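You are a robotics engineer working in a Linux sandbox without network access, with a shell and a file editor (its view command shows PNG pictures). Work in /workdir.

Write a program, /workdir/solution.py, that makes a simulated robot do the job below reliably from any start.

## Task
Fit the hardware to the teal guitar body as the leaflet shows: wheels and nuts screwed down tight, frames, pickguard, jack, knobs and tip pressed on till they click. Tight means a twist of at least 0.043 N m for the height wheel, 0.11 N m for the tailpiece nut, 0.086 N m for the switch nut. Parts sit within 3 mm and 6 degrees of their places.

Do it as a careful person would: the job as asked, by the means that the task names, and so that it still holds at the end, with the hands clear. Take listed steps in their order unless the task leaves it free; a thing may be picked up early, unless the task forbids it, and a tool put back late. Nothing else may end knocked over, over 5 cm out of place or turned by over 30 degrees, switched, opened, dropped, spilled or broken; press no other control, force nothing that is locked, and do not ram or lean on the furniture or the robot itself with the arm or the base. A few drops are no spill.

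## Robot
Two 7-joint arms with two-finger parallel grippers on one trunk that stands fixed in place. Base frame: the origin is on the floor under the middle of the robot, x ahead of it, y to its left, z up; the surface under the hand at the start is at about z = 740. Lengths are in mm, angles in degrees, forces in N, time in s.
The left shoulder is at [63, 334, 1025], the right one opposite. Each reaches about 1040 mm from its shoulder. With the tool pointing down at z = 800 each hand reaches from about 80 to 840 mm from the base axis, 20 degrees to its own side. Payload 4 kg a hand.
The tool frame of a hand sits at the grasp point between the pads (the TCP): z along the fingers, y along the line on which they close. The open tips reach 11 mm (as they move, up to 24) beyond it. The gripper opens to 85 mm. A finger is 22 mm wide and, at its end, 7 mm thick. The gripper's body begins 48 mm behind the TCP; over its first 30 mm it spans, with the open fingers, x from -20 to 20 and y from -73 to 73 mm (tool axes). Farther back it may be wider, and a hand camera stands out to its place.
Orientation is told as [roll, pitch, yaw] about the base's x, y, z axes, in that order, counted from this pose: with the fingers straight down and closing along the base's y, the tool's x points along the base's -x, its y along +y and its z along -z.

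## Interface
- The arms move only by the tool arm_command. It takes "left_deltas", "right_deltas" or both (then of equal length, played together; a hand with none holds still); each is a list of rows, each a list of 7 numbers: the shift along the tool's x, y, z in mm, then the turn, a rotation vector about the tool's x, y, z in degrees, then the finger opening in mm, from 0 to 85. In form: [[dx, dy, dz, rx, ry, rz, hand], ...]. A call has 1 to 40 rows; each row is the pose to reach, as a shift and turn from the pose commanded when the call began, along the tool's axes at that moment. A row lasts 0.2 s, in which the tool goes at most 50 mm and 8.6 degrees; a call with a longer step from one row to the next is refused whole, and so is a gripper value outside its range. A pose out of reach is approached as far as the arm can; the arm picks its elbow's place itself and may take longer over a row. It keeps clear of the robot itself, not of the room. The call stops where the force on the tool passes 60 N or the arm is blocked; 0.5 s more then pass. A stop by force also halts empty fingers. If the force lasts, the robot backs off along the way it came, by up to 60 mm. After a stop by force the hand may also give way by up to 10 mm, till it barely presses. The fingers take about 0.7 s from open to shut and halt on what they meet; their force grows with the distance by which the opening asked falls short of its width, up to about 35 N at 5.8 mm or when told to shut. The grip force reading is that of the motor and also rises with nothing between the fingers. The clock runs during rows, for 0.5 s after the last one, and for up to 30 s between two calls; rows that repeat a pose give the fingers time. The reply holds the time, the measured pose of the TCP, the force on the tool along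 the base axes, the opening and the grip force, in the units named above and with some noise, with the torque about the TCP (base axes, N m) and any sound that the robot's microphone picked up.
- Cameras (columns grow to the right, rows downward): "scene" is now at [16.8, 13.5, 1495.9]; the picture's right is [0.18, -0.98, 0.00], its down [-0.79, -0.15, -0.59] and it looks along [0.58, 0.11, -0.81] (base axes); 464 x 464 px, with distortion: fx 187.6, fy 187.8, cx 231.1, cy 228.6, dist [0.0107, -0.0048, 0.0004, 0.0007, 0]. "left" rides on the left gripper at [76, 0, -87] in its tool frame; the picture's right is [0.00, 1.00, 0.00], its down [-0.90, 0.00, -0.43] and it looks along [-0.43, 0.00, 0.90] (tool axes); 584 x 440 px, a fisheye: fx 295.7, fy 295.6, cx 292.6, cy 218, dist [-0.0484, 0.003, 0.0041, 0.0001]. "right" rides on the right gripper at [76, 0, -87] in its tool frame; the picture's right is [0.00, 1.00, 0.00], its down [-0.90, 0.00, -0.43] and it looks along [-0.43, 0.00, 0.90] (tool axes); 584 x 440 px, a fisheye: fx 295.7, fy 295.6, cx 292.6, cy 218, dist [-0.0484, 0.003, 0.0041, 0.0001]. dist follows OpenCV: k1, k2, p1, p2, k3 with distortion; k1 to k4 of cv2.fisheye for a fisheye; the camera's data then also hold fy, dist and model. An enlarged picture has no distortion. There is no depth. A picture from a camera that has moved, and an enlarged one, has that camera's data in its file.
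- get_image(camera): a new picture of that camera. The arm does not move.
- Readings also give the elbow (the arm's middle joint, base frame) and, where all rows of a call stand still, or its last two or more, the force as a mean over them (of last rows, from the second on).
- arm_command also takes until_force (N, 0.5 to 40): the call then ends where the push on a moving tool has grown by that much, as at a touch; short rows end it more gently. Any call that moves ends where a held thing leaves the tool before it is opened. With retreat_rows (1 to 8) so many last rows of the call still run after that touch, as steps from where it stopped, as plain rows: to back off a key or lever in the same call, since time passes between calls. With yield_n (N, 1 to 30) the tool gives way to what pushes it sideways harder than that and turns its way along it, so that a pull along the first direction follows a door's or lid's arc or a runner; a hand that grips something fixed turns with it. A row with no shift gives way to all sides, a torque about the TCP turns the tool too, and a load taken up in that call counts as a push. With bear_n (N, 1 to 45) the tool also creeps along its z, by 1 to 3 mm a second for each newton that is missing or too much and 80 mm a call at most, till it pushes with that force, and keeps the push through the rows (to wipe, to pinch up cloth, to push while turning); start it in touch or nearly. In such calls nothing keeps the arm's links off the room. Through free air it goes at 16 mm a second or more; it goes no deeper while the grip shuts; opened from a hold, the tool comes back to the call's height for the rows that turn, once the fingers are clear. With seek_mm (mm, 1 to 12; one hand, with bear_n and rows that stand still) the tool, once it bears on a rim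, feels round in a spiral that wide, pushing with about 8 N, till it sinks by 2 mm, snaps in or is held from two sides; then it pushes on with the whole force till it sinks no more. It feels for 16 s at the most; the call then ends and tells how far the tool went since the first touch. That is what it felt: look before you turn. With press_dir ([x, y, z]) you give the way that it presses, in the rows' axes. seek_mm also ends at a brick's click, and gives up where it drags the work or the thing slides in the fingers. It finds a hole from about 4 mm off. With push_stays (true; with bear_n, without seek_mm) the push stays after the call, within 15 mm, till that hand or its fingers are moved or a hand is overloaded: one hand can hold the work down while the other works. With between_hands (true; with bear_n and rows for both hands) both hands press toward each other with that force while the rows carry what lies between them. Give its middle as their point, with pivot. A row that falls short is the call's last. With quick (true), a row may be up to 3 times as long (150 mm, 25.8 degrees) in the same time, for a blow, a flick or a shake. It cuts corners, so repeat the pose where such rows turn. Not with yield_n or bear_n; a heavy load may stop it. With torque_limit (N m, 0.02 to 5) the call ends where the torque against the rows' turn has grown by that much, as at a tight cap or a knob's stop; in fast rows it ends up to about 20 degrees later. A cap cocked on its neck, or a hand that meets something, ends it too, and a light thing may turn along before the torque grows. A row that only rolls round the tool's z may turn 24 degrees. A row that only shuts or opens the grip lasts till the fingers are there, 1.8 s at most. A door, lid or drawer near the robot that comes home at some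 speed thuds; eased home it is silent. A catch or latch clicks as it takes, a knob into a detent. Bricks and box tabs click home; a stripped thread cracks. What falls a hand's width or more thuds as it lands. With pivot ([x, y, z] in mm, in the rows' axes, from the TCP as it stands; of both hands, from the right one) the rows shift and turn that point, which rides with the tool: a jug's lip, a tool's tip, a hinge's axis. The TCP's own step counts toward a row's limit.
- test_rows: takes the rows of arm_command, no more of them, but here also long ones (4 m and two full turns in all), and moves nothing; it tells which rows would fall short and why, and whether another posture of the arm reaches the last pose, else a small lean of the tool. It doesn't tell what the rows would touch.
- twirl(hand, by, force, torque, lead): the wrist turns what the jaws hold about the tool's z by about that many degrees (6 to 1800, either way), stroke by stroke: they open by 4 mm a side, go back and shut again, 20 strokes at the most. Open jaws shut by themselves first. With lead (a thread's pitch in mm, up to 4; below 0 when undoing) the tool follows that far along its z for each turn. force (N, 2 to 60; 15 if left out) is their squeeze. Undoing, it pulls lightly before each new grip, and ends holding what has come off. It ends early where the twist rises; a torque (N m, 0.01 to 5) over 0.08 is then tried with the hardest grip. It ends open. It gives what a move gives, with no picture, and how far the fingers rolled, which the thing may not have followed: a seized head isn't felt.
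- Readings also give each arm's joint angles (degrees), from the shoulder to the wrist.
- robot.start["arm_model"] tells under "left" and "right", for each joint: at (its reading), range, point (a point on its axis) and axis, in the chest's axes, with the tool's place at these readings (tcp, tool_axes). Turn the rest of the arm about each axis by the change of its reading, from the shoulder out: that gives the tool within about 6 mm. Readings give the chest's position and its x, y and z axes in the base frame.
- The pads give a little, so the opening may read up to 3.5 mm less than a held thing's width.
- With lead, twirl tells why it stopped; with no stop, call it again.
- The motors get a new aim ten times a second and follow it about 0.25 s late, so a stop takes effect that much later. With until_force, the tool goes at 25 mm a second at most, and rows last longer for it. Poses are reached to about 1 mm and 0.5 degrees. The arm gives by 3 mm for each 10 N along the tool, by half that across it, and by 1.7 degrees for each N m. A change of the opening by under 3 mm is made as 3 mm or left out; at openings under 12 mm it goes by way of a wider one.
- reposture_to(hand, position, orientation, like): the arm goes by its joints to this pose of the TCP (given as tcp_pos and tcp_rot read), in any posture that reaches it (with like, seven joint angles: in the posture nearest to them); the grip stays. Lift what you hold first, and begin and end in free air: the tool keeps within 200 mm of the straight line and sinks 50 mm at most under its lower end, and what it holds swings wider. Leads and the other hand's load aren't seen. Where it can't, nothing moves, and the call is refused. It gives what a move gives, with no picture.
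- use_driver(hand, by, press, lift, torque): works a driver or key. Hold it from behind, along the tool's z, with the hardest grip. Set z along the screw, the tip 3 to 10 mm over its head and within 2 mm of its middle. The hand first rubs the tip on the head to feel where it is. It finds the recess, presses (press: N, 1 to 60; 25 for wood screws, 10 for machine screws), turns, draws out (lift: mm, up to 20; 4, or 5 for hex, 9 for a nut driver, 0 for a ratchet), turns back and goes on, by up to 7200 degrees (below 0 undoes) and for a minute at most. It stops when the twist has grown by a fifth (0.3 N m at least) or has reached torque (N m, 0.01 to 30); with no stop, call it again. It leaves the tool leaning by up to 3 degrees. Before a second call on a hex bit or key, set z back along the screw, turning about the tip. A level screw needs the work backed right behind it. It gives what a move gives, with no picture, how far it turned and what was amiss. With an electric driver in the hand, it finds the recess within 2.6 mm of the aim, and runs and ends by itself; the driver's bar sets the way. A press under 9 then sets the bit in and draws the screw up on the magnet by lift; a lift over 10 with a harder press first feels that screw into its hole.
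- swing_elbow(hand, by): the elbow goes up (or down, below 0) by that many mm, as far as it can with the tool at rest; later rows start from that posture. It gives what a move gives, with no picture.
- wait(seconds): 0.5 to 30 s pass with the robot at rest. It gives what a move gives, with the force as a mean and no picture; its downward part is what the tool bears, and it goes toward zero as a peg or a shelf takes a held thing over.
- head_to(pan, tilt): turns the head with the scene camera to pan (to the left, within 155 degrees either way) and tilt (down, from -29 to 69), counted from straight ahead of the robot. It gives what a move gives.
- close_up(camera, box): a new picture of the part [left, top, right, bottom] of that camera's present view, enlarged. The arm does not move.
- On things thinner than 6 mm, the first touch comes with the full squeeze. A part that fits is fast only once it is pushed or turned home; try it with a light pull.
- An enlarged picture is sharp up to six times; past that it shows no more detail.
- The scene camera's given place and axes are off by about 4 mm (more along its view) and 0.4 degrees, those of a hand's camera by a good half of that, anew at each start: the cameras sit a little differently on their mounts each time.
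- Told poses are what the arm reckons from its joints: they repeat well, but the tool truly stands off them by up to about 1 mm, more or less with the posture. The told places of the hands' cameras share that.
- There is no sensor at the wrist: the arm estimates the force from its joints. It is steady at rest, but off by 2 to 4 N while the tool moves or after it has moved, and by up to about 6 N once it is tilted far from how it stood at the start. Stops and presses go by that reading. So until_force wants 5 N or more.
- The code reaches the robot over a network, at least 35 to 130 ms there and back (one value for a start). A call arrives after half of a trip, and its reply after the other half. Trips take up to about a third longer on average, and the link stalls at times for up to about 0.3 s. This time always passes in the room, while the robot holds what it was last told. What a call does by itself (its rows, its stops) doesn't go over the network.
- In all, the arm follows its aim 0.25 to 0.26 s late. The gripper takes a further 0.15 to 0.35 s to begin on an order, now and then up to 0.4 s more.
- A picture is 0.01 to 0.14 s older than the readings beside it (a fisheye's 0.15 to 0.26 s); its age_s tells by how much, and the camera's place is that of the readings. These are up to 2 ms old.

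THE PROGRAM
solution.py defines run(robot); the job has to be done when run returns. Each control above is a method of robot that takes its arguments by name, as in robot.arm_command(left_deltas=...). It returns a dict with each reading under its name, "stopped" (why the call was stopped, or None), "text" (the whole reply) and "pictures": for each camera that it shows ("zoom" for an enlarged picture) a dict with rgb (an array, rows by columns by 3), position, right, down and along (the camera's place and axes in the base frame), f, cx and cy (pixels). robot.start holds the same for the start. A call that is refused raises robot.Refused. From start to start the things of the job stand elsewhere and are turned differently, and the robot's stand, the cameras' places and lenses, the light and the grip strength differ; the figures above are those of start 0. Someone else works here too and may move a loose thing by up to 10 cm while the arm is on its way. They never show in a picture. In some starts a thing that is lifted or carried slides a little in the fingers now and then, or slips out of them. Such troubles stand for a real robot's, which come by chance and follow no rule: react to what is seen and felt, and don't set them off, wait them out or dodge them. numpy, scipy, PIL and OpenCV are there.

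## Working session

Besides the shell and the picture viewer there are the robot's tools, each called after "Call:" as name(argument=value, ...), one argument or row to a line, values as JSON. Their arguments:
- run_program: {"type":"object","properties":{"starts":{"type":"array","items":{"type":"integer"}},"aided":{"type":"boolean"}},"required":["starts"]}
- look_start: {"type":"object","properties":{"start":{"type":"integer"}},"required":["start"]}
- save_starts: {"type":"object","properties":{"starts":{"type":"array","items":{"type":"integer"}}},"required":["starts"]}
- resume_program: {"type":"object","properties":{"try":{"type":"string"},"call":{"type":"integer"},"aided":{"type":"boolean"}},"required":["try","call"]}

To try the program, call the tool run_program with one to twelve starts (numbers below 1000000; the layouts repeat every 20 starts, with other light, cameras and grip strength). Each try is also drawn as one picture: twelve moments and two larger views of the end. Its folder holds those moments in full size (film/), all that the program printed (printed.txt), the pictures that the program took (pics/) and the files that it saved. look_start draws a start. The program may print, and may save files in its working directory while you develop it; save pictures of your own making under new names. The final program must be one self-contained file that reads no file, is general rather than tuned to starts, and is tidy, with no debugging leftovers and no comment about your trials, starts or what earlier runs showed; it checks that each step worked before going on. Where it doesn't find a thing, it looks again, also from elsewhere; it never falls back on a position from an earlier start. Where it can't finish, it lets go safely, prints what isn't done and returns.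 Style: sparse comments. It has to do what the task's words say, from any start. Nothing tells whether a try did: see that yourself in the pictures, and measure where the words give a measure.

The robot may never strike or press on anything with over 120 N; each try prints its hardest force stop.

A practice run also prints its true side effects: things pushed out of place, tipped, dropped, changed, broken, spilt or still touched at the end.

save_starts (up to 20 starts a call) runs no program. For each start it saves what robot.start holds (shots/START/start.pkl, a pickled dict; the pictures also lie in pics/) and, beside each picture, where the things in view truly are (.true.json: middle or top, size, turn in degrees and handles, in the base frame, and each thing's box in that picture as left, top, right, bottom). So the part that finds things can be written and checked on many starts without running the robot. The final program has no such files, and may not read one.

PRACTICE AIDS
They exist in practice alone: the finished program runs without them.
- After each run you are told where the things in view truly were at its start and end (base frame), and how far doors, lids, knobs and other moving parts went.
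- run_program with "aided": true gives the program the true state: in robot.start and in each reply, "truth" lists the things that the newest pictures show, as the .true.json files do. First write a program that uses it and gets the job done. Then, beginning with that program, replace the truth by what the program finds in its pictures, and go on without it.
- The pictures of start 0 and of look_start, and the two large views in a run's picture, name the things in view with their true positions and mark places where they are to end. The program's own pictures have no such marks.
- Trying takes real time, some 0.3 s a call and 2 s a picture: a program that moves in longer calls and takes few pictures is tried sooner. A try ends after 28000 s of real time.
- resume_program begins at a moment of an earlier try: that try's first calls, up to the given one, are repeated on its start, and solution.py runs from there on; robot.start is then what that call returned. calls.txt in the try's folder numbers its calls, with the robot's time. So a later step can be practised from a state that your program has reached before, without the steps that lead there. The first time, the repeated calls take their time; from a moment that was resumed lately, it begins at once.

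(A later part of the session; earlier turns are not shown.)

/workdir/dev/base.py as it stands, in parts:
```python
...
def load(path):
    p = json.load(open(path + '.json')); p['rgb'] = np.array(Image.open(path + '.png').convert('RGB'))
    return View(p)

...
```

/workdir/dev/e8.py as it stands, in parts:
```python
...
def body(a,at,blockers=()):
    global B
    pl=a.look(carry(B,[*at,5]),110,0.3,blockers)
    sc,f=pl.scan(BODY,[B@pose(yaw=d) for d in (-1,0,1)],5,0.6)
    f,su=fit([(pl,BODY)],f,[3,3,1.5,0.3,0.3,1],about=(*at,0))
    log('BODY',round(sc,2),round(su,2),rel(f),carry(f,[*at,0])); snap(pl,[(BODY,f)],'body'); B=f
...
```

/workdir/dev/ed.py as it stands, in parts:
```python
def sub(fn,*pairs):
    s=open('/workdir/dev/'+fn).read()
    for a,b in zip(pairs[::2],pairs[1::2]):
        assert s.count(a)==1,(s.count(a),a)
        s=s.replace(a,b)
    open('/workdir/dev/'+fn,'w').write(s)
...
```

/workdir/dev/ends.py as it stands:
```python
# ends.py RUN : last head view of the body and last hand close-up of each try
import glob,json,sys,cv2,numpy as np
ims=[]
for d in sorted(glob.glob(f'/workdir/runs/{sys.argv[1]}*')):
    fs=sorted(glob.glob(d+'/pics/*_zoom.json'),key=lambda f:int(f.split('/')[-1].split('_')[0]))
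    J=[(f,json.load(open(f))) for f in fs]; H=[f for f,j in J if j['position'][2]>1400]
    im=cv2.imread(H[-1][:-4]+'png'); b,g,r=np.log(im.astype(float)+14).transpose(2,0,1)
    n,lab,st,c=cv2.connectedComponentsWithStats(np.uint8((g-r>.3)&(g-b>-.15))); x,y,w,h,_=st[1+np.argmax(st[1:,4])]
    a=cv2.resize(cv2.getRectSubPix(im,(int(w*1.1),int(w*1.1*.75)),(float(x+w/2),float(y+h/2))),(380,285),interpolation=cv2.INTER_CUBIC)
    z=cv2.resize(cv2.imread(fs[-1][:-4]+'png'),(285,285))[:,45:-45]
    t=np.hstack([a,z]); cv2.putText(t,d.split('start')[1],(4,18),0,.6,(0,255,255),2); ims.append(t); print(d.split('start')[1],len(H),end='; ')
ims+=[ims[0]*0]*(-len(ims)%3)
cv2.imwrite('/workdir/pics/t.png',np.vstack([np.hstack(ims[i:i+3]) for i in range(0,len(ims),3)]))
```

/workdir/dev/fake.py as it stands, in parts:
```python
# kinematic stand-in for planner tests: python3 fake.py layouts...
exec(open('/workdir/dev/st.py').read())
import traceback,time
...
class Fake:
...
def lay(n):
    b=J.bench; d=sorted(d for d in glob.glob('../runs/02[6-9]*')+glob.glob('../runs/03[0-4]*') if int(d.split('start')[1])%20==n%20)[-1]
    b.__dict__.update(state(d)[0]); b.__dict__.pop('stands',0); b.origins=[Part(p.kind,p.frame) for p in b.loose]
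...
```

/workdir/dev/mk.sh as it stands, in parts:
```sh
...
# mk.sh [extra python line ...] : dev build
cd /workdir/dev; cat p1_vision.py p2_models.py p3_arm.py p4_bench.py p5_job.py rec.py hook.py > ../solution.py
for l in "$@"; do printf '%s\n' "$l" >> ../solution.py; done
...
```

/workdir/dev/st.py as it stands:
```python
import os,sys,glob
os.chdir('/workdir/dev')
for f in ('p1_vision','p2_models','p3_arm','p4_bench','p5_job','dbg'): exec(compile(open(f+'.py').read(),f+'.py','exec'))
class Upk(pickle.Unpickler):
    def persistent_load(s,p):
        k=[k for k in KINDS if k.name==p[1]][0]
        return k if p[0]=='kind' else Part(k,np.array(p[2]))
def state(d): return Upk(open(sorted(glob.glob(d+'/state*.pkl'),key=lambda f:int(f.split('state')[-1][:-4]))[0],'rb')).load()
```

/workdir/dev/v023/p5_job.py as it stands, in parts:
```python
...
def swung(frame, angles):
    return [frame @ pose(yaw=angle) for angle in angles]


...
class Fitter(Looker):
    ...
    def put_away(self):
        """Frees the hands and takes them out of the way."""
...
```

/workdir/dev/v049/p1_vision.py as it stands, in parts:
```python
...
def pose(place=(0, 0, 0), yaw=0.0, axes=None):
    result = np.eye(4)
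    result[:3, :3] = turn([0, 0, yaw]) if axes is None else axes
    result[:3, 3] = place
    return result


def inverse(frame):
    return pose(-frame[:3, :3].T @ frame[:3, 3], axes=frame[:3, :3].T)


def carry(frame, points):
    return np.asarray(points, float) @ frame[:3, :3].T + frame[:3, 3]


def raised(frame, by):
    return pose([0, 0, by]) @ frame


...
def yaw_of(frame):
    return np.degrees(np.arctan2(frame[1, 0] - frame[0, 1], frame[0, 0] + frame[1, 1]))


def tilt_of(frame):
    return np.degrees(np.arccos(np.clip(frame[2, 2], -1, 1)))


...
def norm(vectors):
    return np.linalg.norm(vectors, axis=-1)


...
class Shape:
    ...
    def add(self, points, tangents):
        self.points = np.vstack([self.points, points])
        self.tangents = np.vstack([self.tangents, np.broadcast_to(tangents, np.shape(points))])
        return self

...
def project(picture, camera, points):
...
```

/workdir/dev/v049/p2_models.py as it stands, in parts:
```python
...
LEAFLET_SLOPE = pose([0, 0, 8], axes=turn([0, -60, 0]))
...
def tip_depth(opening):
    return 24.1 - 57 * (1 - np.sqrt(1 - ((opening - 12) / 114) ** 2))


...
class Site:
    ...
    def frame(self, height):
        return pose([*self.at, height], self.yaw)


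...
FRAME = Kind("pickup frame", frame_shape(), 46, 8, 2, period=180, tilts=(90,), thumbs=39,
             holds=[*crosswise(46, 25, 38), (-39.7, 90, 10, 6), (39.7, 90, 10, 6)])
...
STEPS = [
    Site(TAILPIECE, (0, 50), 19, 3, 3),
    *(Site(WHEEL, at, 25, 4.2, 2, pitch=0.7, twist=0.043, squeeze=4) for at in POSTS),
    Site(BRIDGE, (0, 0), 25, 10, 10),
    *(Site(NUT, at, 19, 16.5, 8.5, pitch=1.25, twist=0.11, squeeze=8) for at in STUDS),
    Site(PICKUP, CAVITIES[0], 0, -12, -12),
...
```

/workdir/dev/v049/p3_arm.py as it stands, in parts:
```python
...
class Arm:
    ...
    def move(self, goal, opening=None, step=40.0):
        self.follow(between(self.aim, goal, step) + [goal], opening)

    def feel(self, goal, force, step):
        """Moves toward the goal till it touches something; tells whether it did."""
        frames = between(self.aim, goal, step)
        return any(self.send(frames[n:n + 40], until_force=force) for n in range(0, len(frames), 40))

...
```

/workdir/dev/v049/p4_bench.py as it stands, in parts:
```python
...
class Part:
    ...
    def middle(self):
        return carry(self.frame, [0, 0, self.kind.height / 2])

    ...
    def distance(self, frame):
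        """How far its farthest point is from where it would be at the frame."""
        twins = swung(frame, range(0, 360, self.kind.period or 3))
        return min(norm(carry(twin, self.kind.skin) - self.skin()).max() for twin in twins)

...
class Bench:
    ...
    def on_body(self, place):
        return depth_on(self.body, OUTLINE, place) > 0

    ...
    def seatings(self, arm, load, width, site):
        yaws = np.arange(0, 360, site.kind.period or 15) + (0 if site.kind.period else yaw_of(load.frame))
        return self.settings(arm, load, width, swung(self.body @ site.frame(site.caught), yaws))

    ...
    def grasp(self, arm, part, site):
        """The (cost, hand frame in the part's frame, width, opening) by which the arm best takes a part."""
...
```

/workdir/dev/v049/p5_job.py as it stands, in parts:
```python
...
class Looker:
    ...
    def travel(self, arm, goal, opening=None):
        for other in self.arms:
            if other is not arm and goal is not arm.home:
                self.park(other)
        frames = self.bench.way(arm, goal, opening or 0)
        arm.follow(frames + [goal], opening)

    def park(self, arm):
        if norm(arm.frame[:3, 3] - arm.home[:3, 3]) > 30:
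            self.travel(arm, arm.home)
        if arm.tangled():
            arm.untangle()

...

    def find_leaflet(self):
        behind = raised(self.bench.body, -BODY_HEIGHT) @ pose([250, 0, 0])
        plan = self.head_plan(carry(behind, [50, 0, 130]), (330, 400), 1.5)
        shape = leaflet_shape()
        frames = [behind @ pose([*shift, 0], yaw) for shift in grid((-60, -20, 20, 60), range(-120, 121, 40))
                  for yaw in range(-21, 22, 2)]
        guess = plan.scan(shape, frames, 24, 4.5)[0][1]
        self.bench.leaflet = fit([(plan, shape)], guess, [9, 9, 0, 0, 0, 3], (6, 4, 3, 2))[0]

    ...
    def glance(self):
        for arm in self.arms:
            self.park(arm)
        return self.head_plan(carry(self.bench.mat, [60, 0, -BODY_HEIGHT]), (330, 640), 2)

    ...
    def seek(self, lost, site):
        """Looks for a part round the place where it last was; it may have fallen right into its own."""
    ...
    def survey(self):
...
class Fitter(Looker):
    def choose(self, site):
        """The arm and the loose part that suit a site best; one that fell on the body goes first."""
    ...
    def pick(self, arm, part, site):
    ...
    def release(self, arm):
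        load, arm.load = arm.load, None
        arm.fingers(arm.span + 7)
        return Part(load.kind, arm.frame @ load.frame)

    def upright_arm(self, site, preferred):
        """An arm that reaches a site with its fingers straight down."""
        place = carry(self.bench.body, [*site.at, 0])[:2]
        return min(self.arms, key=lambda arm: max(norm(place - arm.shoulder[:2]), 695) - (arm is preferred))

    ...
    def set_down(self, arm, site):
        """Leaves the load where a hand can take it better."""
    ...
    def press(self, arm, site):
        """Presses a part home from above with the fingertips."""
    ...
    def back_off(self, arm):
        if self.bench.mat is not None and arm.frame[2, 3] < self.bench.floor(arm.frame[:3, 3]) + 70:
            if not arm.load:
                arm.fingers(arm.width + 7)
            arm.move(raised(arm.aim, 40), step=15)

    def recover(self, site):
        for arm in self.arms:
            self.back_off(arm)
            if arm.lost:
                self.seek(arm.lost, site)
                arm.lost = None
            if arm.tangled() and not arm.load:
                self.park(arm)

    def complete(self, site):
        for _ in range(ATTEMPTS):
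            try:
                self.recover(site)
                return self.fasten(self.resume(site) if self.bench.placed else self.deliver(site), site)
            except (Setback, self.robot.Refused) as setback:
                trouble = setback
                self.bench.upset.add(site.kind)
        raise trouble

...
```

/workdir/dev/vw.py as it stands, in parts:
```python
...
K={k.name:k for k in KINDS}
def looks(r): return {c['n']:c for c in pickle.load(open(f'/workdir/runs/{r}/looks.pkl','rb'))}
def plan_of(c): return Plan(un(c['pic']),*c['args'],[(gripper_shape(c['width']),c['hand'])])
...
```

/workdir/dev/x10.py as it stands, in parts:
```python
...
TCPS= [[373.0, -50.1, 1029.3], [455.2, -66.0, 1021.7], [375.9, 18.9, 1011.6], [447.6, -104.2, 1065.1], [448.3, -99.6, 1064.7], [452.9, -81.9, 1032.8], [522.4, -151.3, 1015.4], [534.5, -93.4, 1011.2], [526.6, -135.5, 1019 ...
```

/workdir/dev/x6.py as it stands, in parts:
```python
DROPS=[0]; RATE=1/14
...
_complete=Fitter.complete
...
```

View /workdir/pics/t.png

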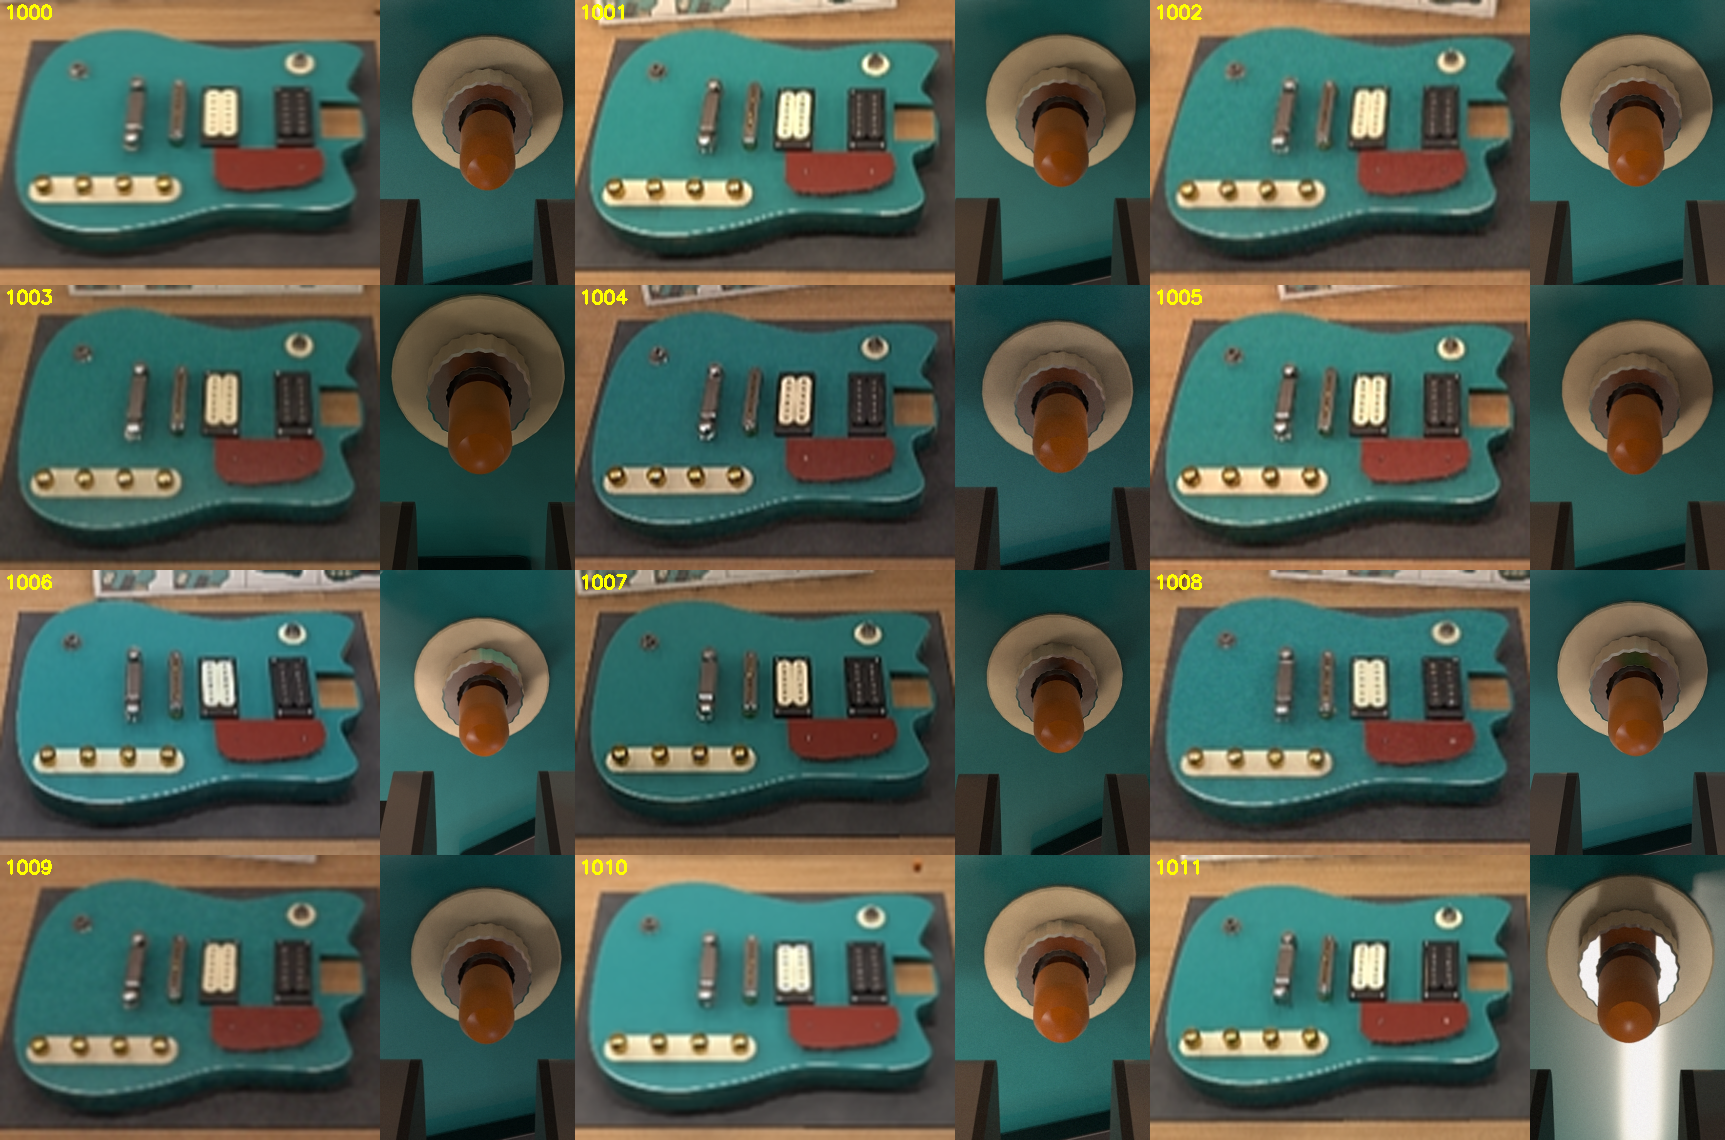

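```bash
cd /workdir/dev; cat > /tmp/f.py <<'EOF'
exec(open('/workdir/dev/st.py').read())
ims={}
for d in sorted(glob.glob('/workdir/runs/03[2-9]*')+glob.glob('/workdir/runs/04[0-8]*')):
    try:
        L=pickle.load(open(d+'/looks.pkl','rb')); b=state(d)[0]
        c=[c for c in L if c['tag']=='find_leaflet'][0]
    except Exception as e: continue
    f=b['leaflet']@LEAFLET_SLOPE; pic=un(c['pic'])
    X,Y=np.mgrid[297:0:-1.2,210:-210:-1.2]
    src=project(pic,c['args'][0],carry(f,np.stack([X,Y,0*X],-1))).astype(np.float32)
    im=cv2.remap(pic['rgb'],src,None,cv2.INTER_CUBIC)[...,::-1].astype(float); im=np.clip(im/np.percentile(im,85,axis=(0,1))*235,0,255).astype(np.uint8).copy()
    n=int(d.split('start')[1])%20; cv2.putText(im,str(n),(310,18),0,.6,(0,0,255),2); ims[n]=im
print(sorted(ims)); ims=[ims.get(n,ims[0]*0) for n in range(20)]
cv2.imwrite('/workdir/pics/t.png',np.vstack([np.hstack(ims[i:i+5]) for i in range(0,20,5)]))
EOF
python3 /tmp/f.py
```

```text
[0, 1, 2, 3, 4, 5, 6, 7, 8, 9, 10, 11, 12, 13, 14, 15, 16, 17, 18, 19]
```

View /workdir/pics/t.png

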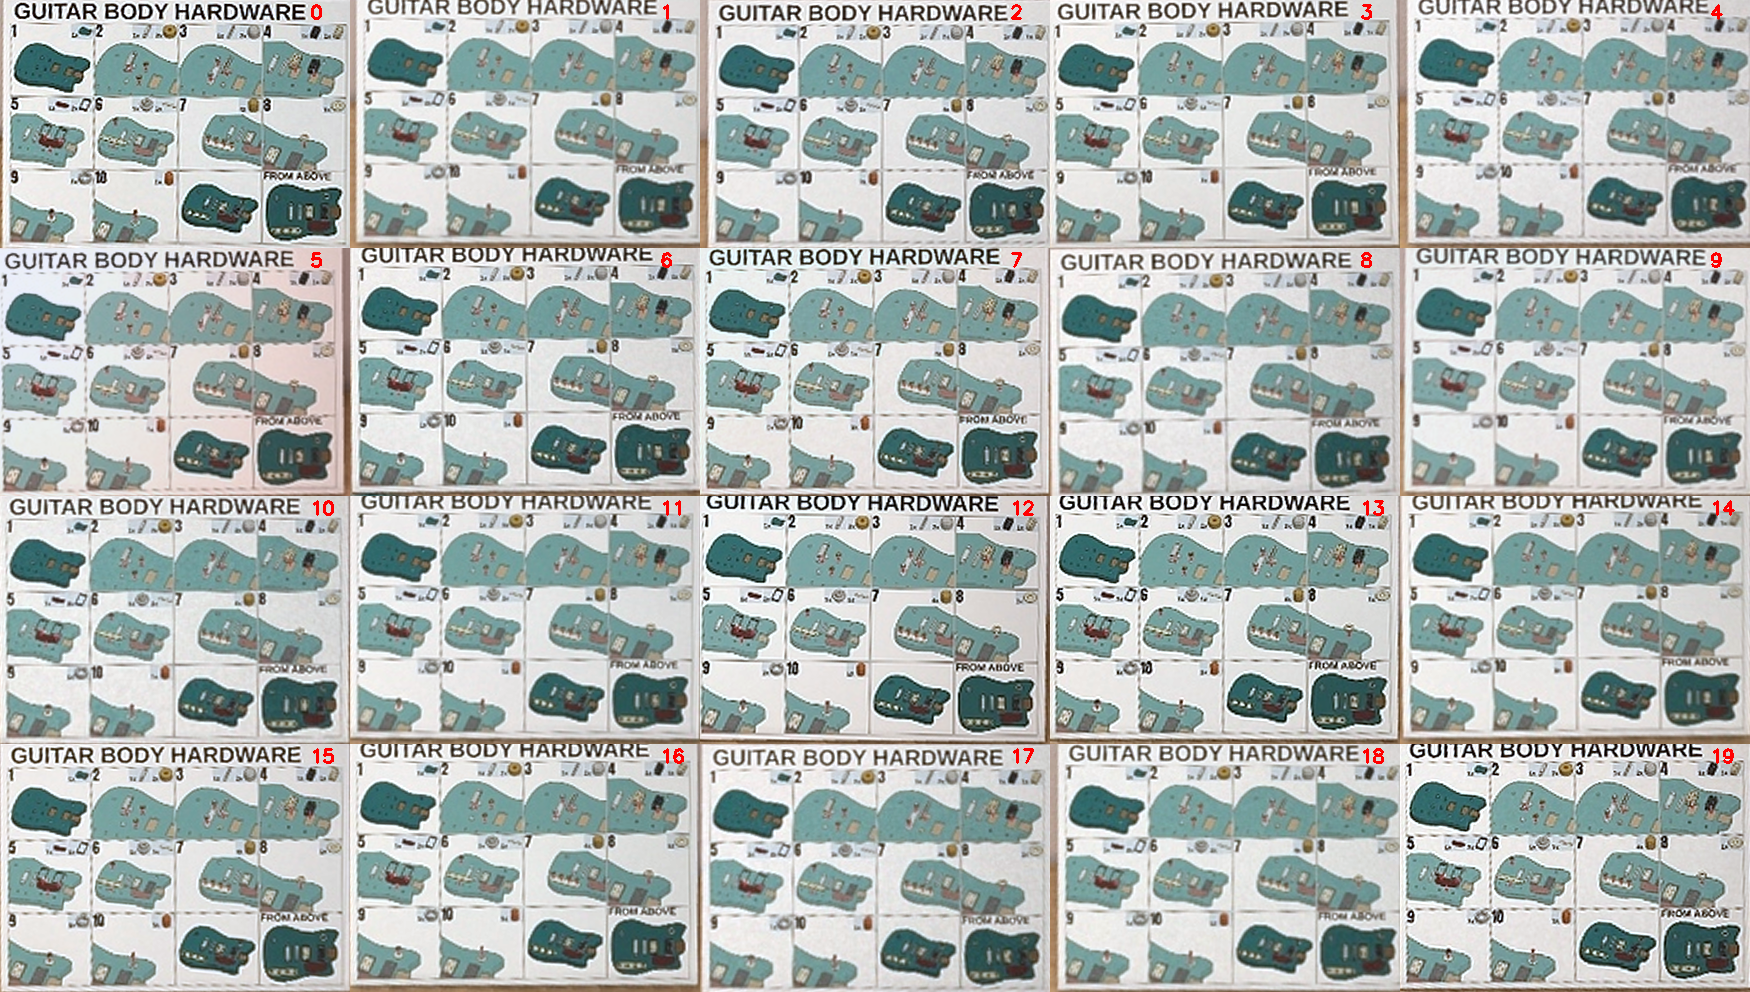

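```bash
cd /workdir/dev; cat > /tmp/f.py <<'EOF'
exec(open('/workdir/dev/st.py').read())
import collections
C=collections.defaultdict(list); N=0
for d in sorted(sum((glob.glob(f'/workdir/runs/{r}*') for r in ('030','032','034','045','047')),[])):
    try: B=state(d)[0]['body']
    except Exception: continue
    L=open(d+'/log.txt').read().split('\n'); N+=1
    for i,l in enumerate(L):
        if l.startswith('> complete'): at=eval(l.split('@')[1].split(' [')[0]); name=l.split('@')[0][11:]
        if l.startswith('!!') and 'slipped' in l:
            c=[x for x in L[max(0,i-4):i] if x.startswith('  #')][-1]; p=[float(x) for x in c.split('>')[1].split()[:3]]
            C[name].append(f"{norm(carry(inverse(B),p)[:2]-at):.0f}{l[3]}")
print(N)
for k,v in C.items(): print(k,*v)
EOF
python3 /tmp/f.py
```

```text
52
pickup frame 238i 12i 126l 0i 381p 271i 1i 110l
control plate 197i 325p 80i 71i 47i
switch nut 62i
knob 142i 186i 173i 164i 339i
pickup 266p
pickguard 200i 17i 19i
switch tip 199i 285p
tailpiece nut 39i 2i 311l 165i 66i
jack 443l 497i 450l 382l
bridge 284p 243i 235i 299l 248i
tailpiece 291i 56i
height wheel 330i
```

```bash
cd /workdir/dev; cat > /tmp/e.py <<'EOF'
from ed import *
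sub('p5_job.py','''    def recover(self, site):
        for arm in self.arms:
            self.back_off(arm)
            if arm.lost:
                self.seek(arm.lost, site)
                arm.lost = None
''','''    def ease_on(self, arm, site):
        """Strokes a frame that hangs on its pickup outward from within; tells whether there was one."""
        top = self.bench.body @ site.frame(site.entry)
        for part in self.bench.loose:
            if site.kind is part.kind is FRAME and part.distance(top) < 22:
                hand = min(swung(raised(top, 2 + tip_depth(0)), (0, 180)), key=arm.effort)
                inside = pose([*part.middle()[:2], hand[2, 3]], yaw_of(hand))
                self.travel(arm, raised(inside, 25), 0)
                if not arm.feel(inside, 6, 3):
                    for x, y in ((0, 12.5), (0, -12.5), (24.5, 0), (-24.5, 0), (0, 0)):
                        arm.feel(hand @ pose([x, y, 0]), 5, 3)
                arm.move(raised(arm.aim, 40), step=20)
                return True
        return False

    def recover(self, site):
        for arm in self.arms:
            self.back_off(arm)
            if arm.lost:
                self.seek(arm.lost, site)
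                arm.lost = None
''',
'''                trouble = setback
''','''                print(f"Setback: {setback}.")
                trouble = setback
''')
EOF
PYTHONPATH=. python3 /tmp/e.py
cat > x11.py <<'EOF'
# frames dropped over their own site; other layouts run the capped drop test
CAP=3300
_c2=Fitter.complete
def complete(self,site):
    global T1
    T1=time.time()
    if T1-T0>CAP: raise SystemExit
    if FR or STEPS.index(site) in (0,2,3,5,7,10,13,15,16): DROPS[0]=0; return _complete(self,site)
    return _c2(self,site)
Fitter.complete=complete
_rec=Fitter.recover
def recover(self,site):
    if time.time()-T1>620: raise RuntimeError('too long')
    return _rec(self,site)
Fitter.recover=recover
RATE=1/11
_M2=MAIN
def ftruth(job,tag):
    job.glance(); B=job.bench.body
    print(tag,[(carry(inverse(B),t['centre']).round(1).tolist(),t['tilt'],t['yaw']) for t in NEW if t['name']=='pickup frame' and t['centre'][2]>780],file=OUT)
def MAIN(job):
    global FR,OUT
    FR=int(np.argmin([norm(np.subtract(job.robot.start['right_tcp_pos'],p)) for p in TCPS]))<12
    if not FR:
        try: _M2(job)
        except SystemExit: put_away(job)
        return
    OUT=open('res.txt','w',buffering=1); rng=np.random.default_rng(int(job.robot.start['pictures']['scene']['rgb'].sum()))
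    job.survey(); b=job.bench
    for s in STEPS[:9]: job.complete(s)
    site=STEPS[9]
    while time.time()-T0<CAP-600:
        try:
            for a in job.arms:
                job.back_off(a)
                if a.lost: job.seek(a.lost,site); a.lost=None
            if b.placed: b.loose.append(Part(FRAME,b.body@b.placed.frame)); b.placed=None
            arm=next((a for a in job.arms if a.load),None)
            if not arm:
                arm,part=job.choose(site)
                if not b.on_body(part.middle()) and any(p.kind is FRAME and b.on_body(p.middle()) for p in b.loose):
                    print('stuck, pressing',file=OUT); b.loose=[p for p in b.loose if not b.on_body(p.middle())]; b.placed=Part(FRAME,site.frame(site.caught))
                    job.travel(arm,min(swung(b.body@site.frame(85),(0,180)),key=arm.effort),39); job.heard.clear()
                    try: job.press(arm,site)
                    finally: job.back_off(arm); ftruth(job,f'pressed {job.heard}')
                    return
                job.pick(arm,part,site)
            if not b.seatings(arm,arm.load,arm.span,site): job.set_down(arm,site); continue
            off=rng.uniform([-8,-6],[8,13])*rng.choice([.3,1,1])
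            spot=b.seatings(arm,arm.load,arm.span,site)[0]
            job.travel(arm,pose([*off,36])@spot@inverse(arm.load.frame)); lost=job.release(arm); b.upset.add(FRAME)
            job.back_off(arm); ftruth(job,f'drop {off.round()}'); job.seek(lost,site)
            P=[p for p in b.loose if p.kind is FRAME and b.on_body(p.middle())]
            print('   placed' if b.placed else f'   seen {[(round(p.distance(b.body@site.frame(site.entry))),round(tilt_of(p.frame)),round(min(min(b.grasp(a,p,site)[0] for a in job.arms),999))) for p in P]}',file=OUT)
            if job.ease_on(job.upright_arm(site,arm),site):
                ftruth(job,'   eased'); b.loose=[p for p in b.loose if p not in P]; job.seek(lost,site); print('   placed',bool(b.placed),file=OUT)
        except Setback as e: print('   !!',e,file=OUT)
EOF
tail -1 x10.py >> x11.py; python3 - <<'EOF'
exec(open('/workdir/dev/x11.py').read().split('\n')[-2])
import numpy as np
T=np.array(TCPS); D=np.linalg.norm(T[:,None]-T,axis=2)+np.eye(20)*99; print(D[:12,12:].min())
EOF
./mk.sh "$(cat x6.py)" "$(cat x11.py)"
```

```text
8.72754260946358
```

```bash
cd /workdir/dev; cat > /tmp/f.py <<'EOF'
import sys; sys.argv=['x']
exec(open('/workdir/dev/fake.py').read())
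R=Fake(0); J=Fitter(R)
for a in J.arms: J.park(a)
lay(0); T0=time.time(); DROPS=[0]; _complete=Fitter.complete; MAIN=None; NEW=[]
Fitter.seek=lambda s,lost,site: s.bench.loose.append(Part(FRAME,s.bench.body@site.frame(13.5)@pose([2,2,0])))
os.chdir('/tmp'); exec(open('/workdir/dev/x11.py').read()); CAP=615
MAIN(J); print(open('res.txt').read()[:300])
EOF
python3 /tmp/f.py 2>&1 | tail -20
```

```text
   pickup frame right dist 652 cost 23 tilt 0 w 46 along 0
   pickup frame right dist 652 cost 23 tilt 0 w 46 along 0
drop [ 3. -2.] []
   seen [(3, 0, 23)]
   eased []
   placed False
drop [-6. -1.] []
   seen [(3, 0, 23)]
   eased []
   placed False
drop [0. 1.] []
   seen [(3, 0, 23)]
   eased []
   placed False
drop [-1. -1.] []
   seen [(3, 0, 23)]
   eased []
   placed False
drop [ 5. -4.] []
   seen [(3, 0, 
```

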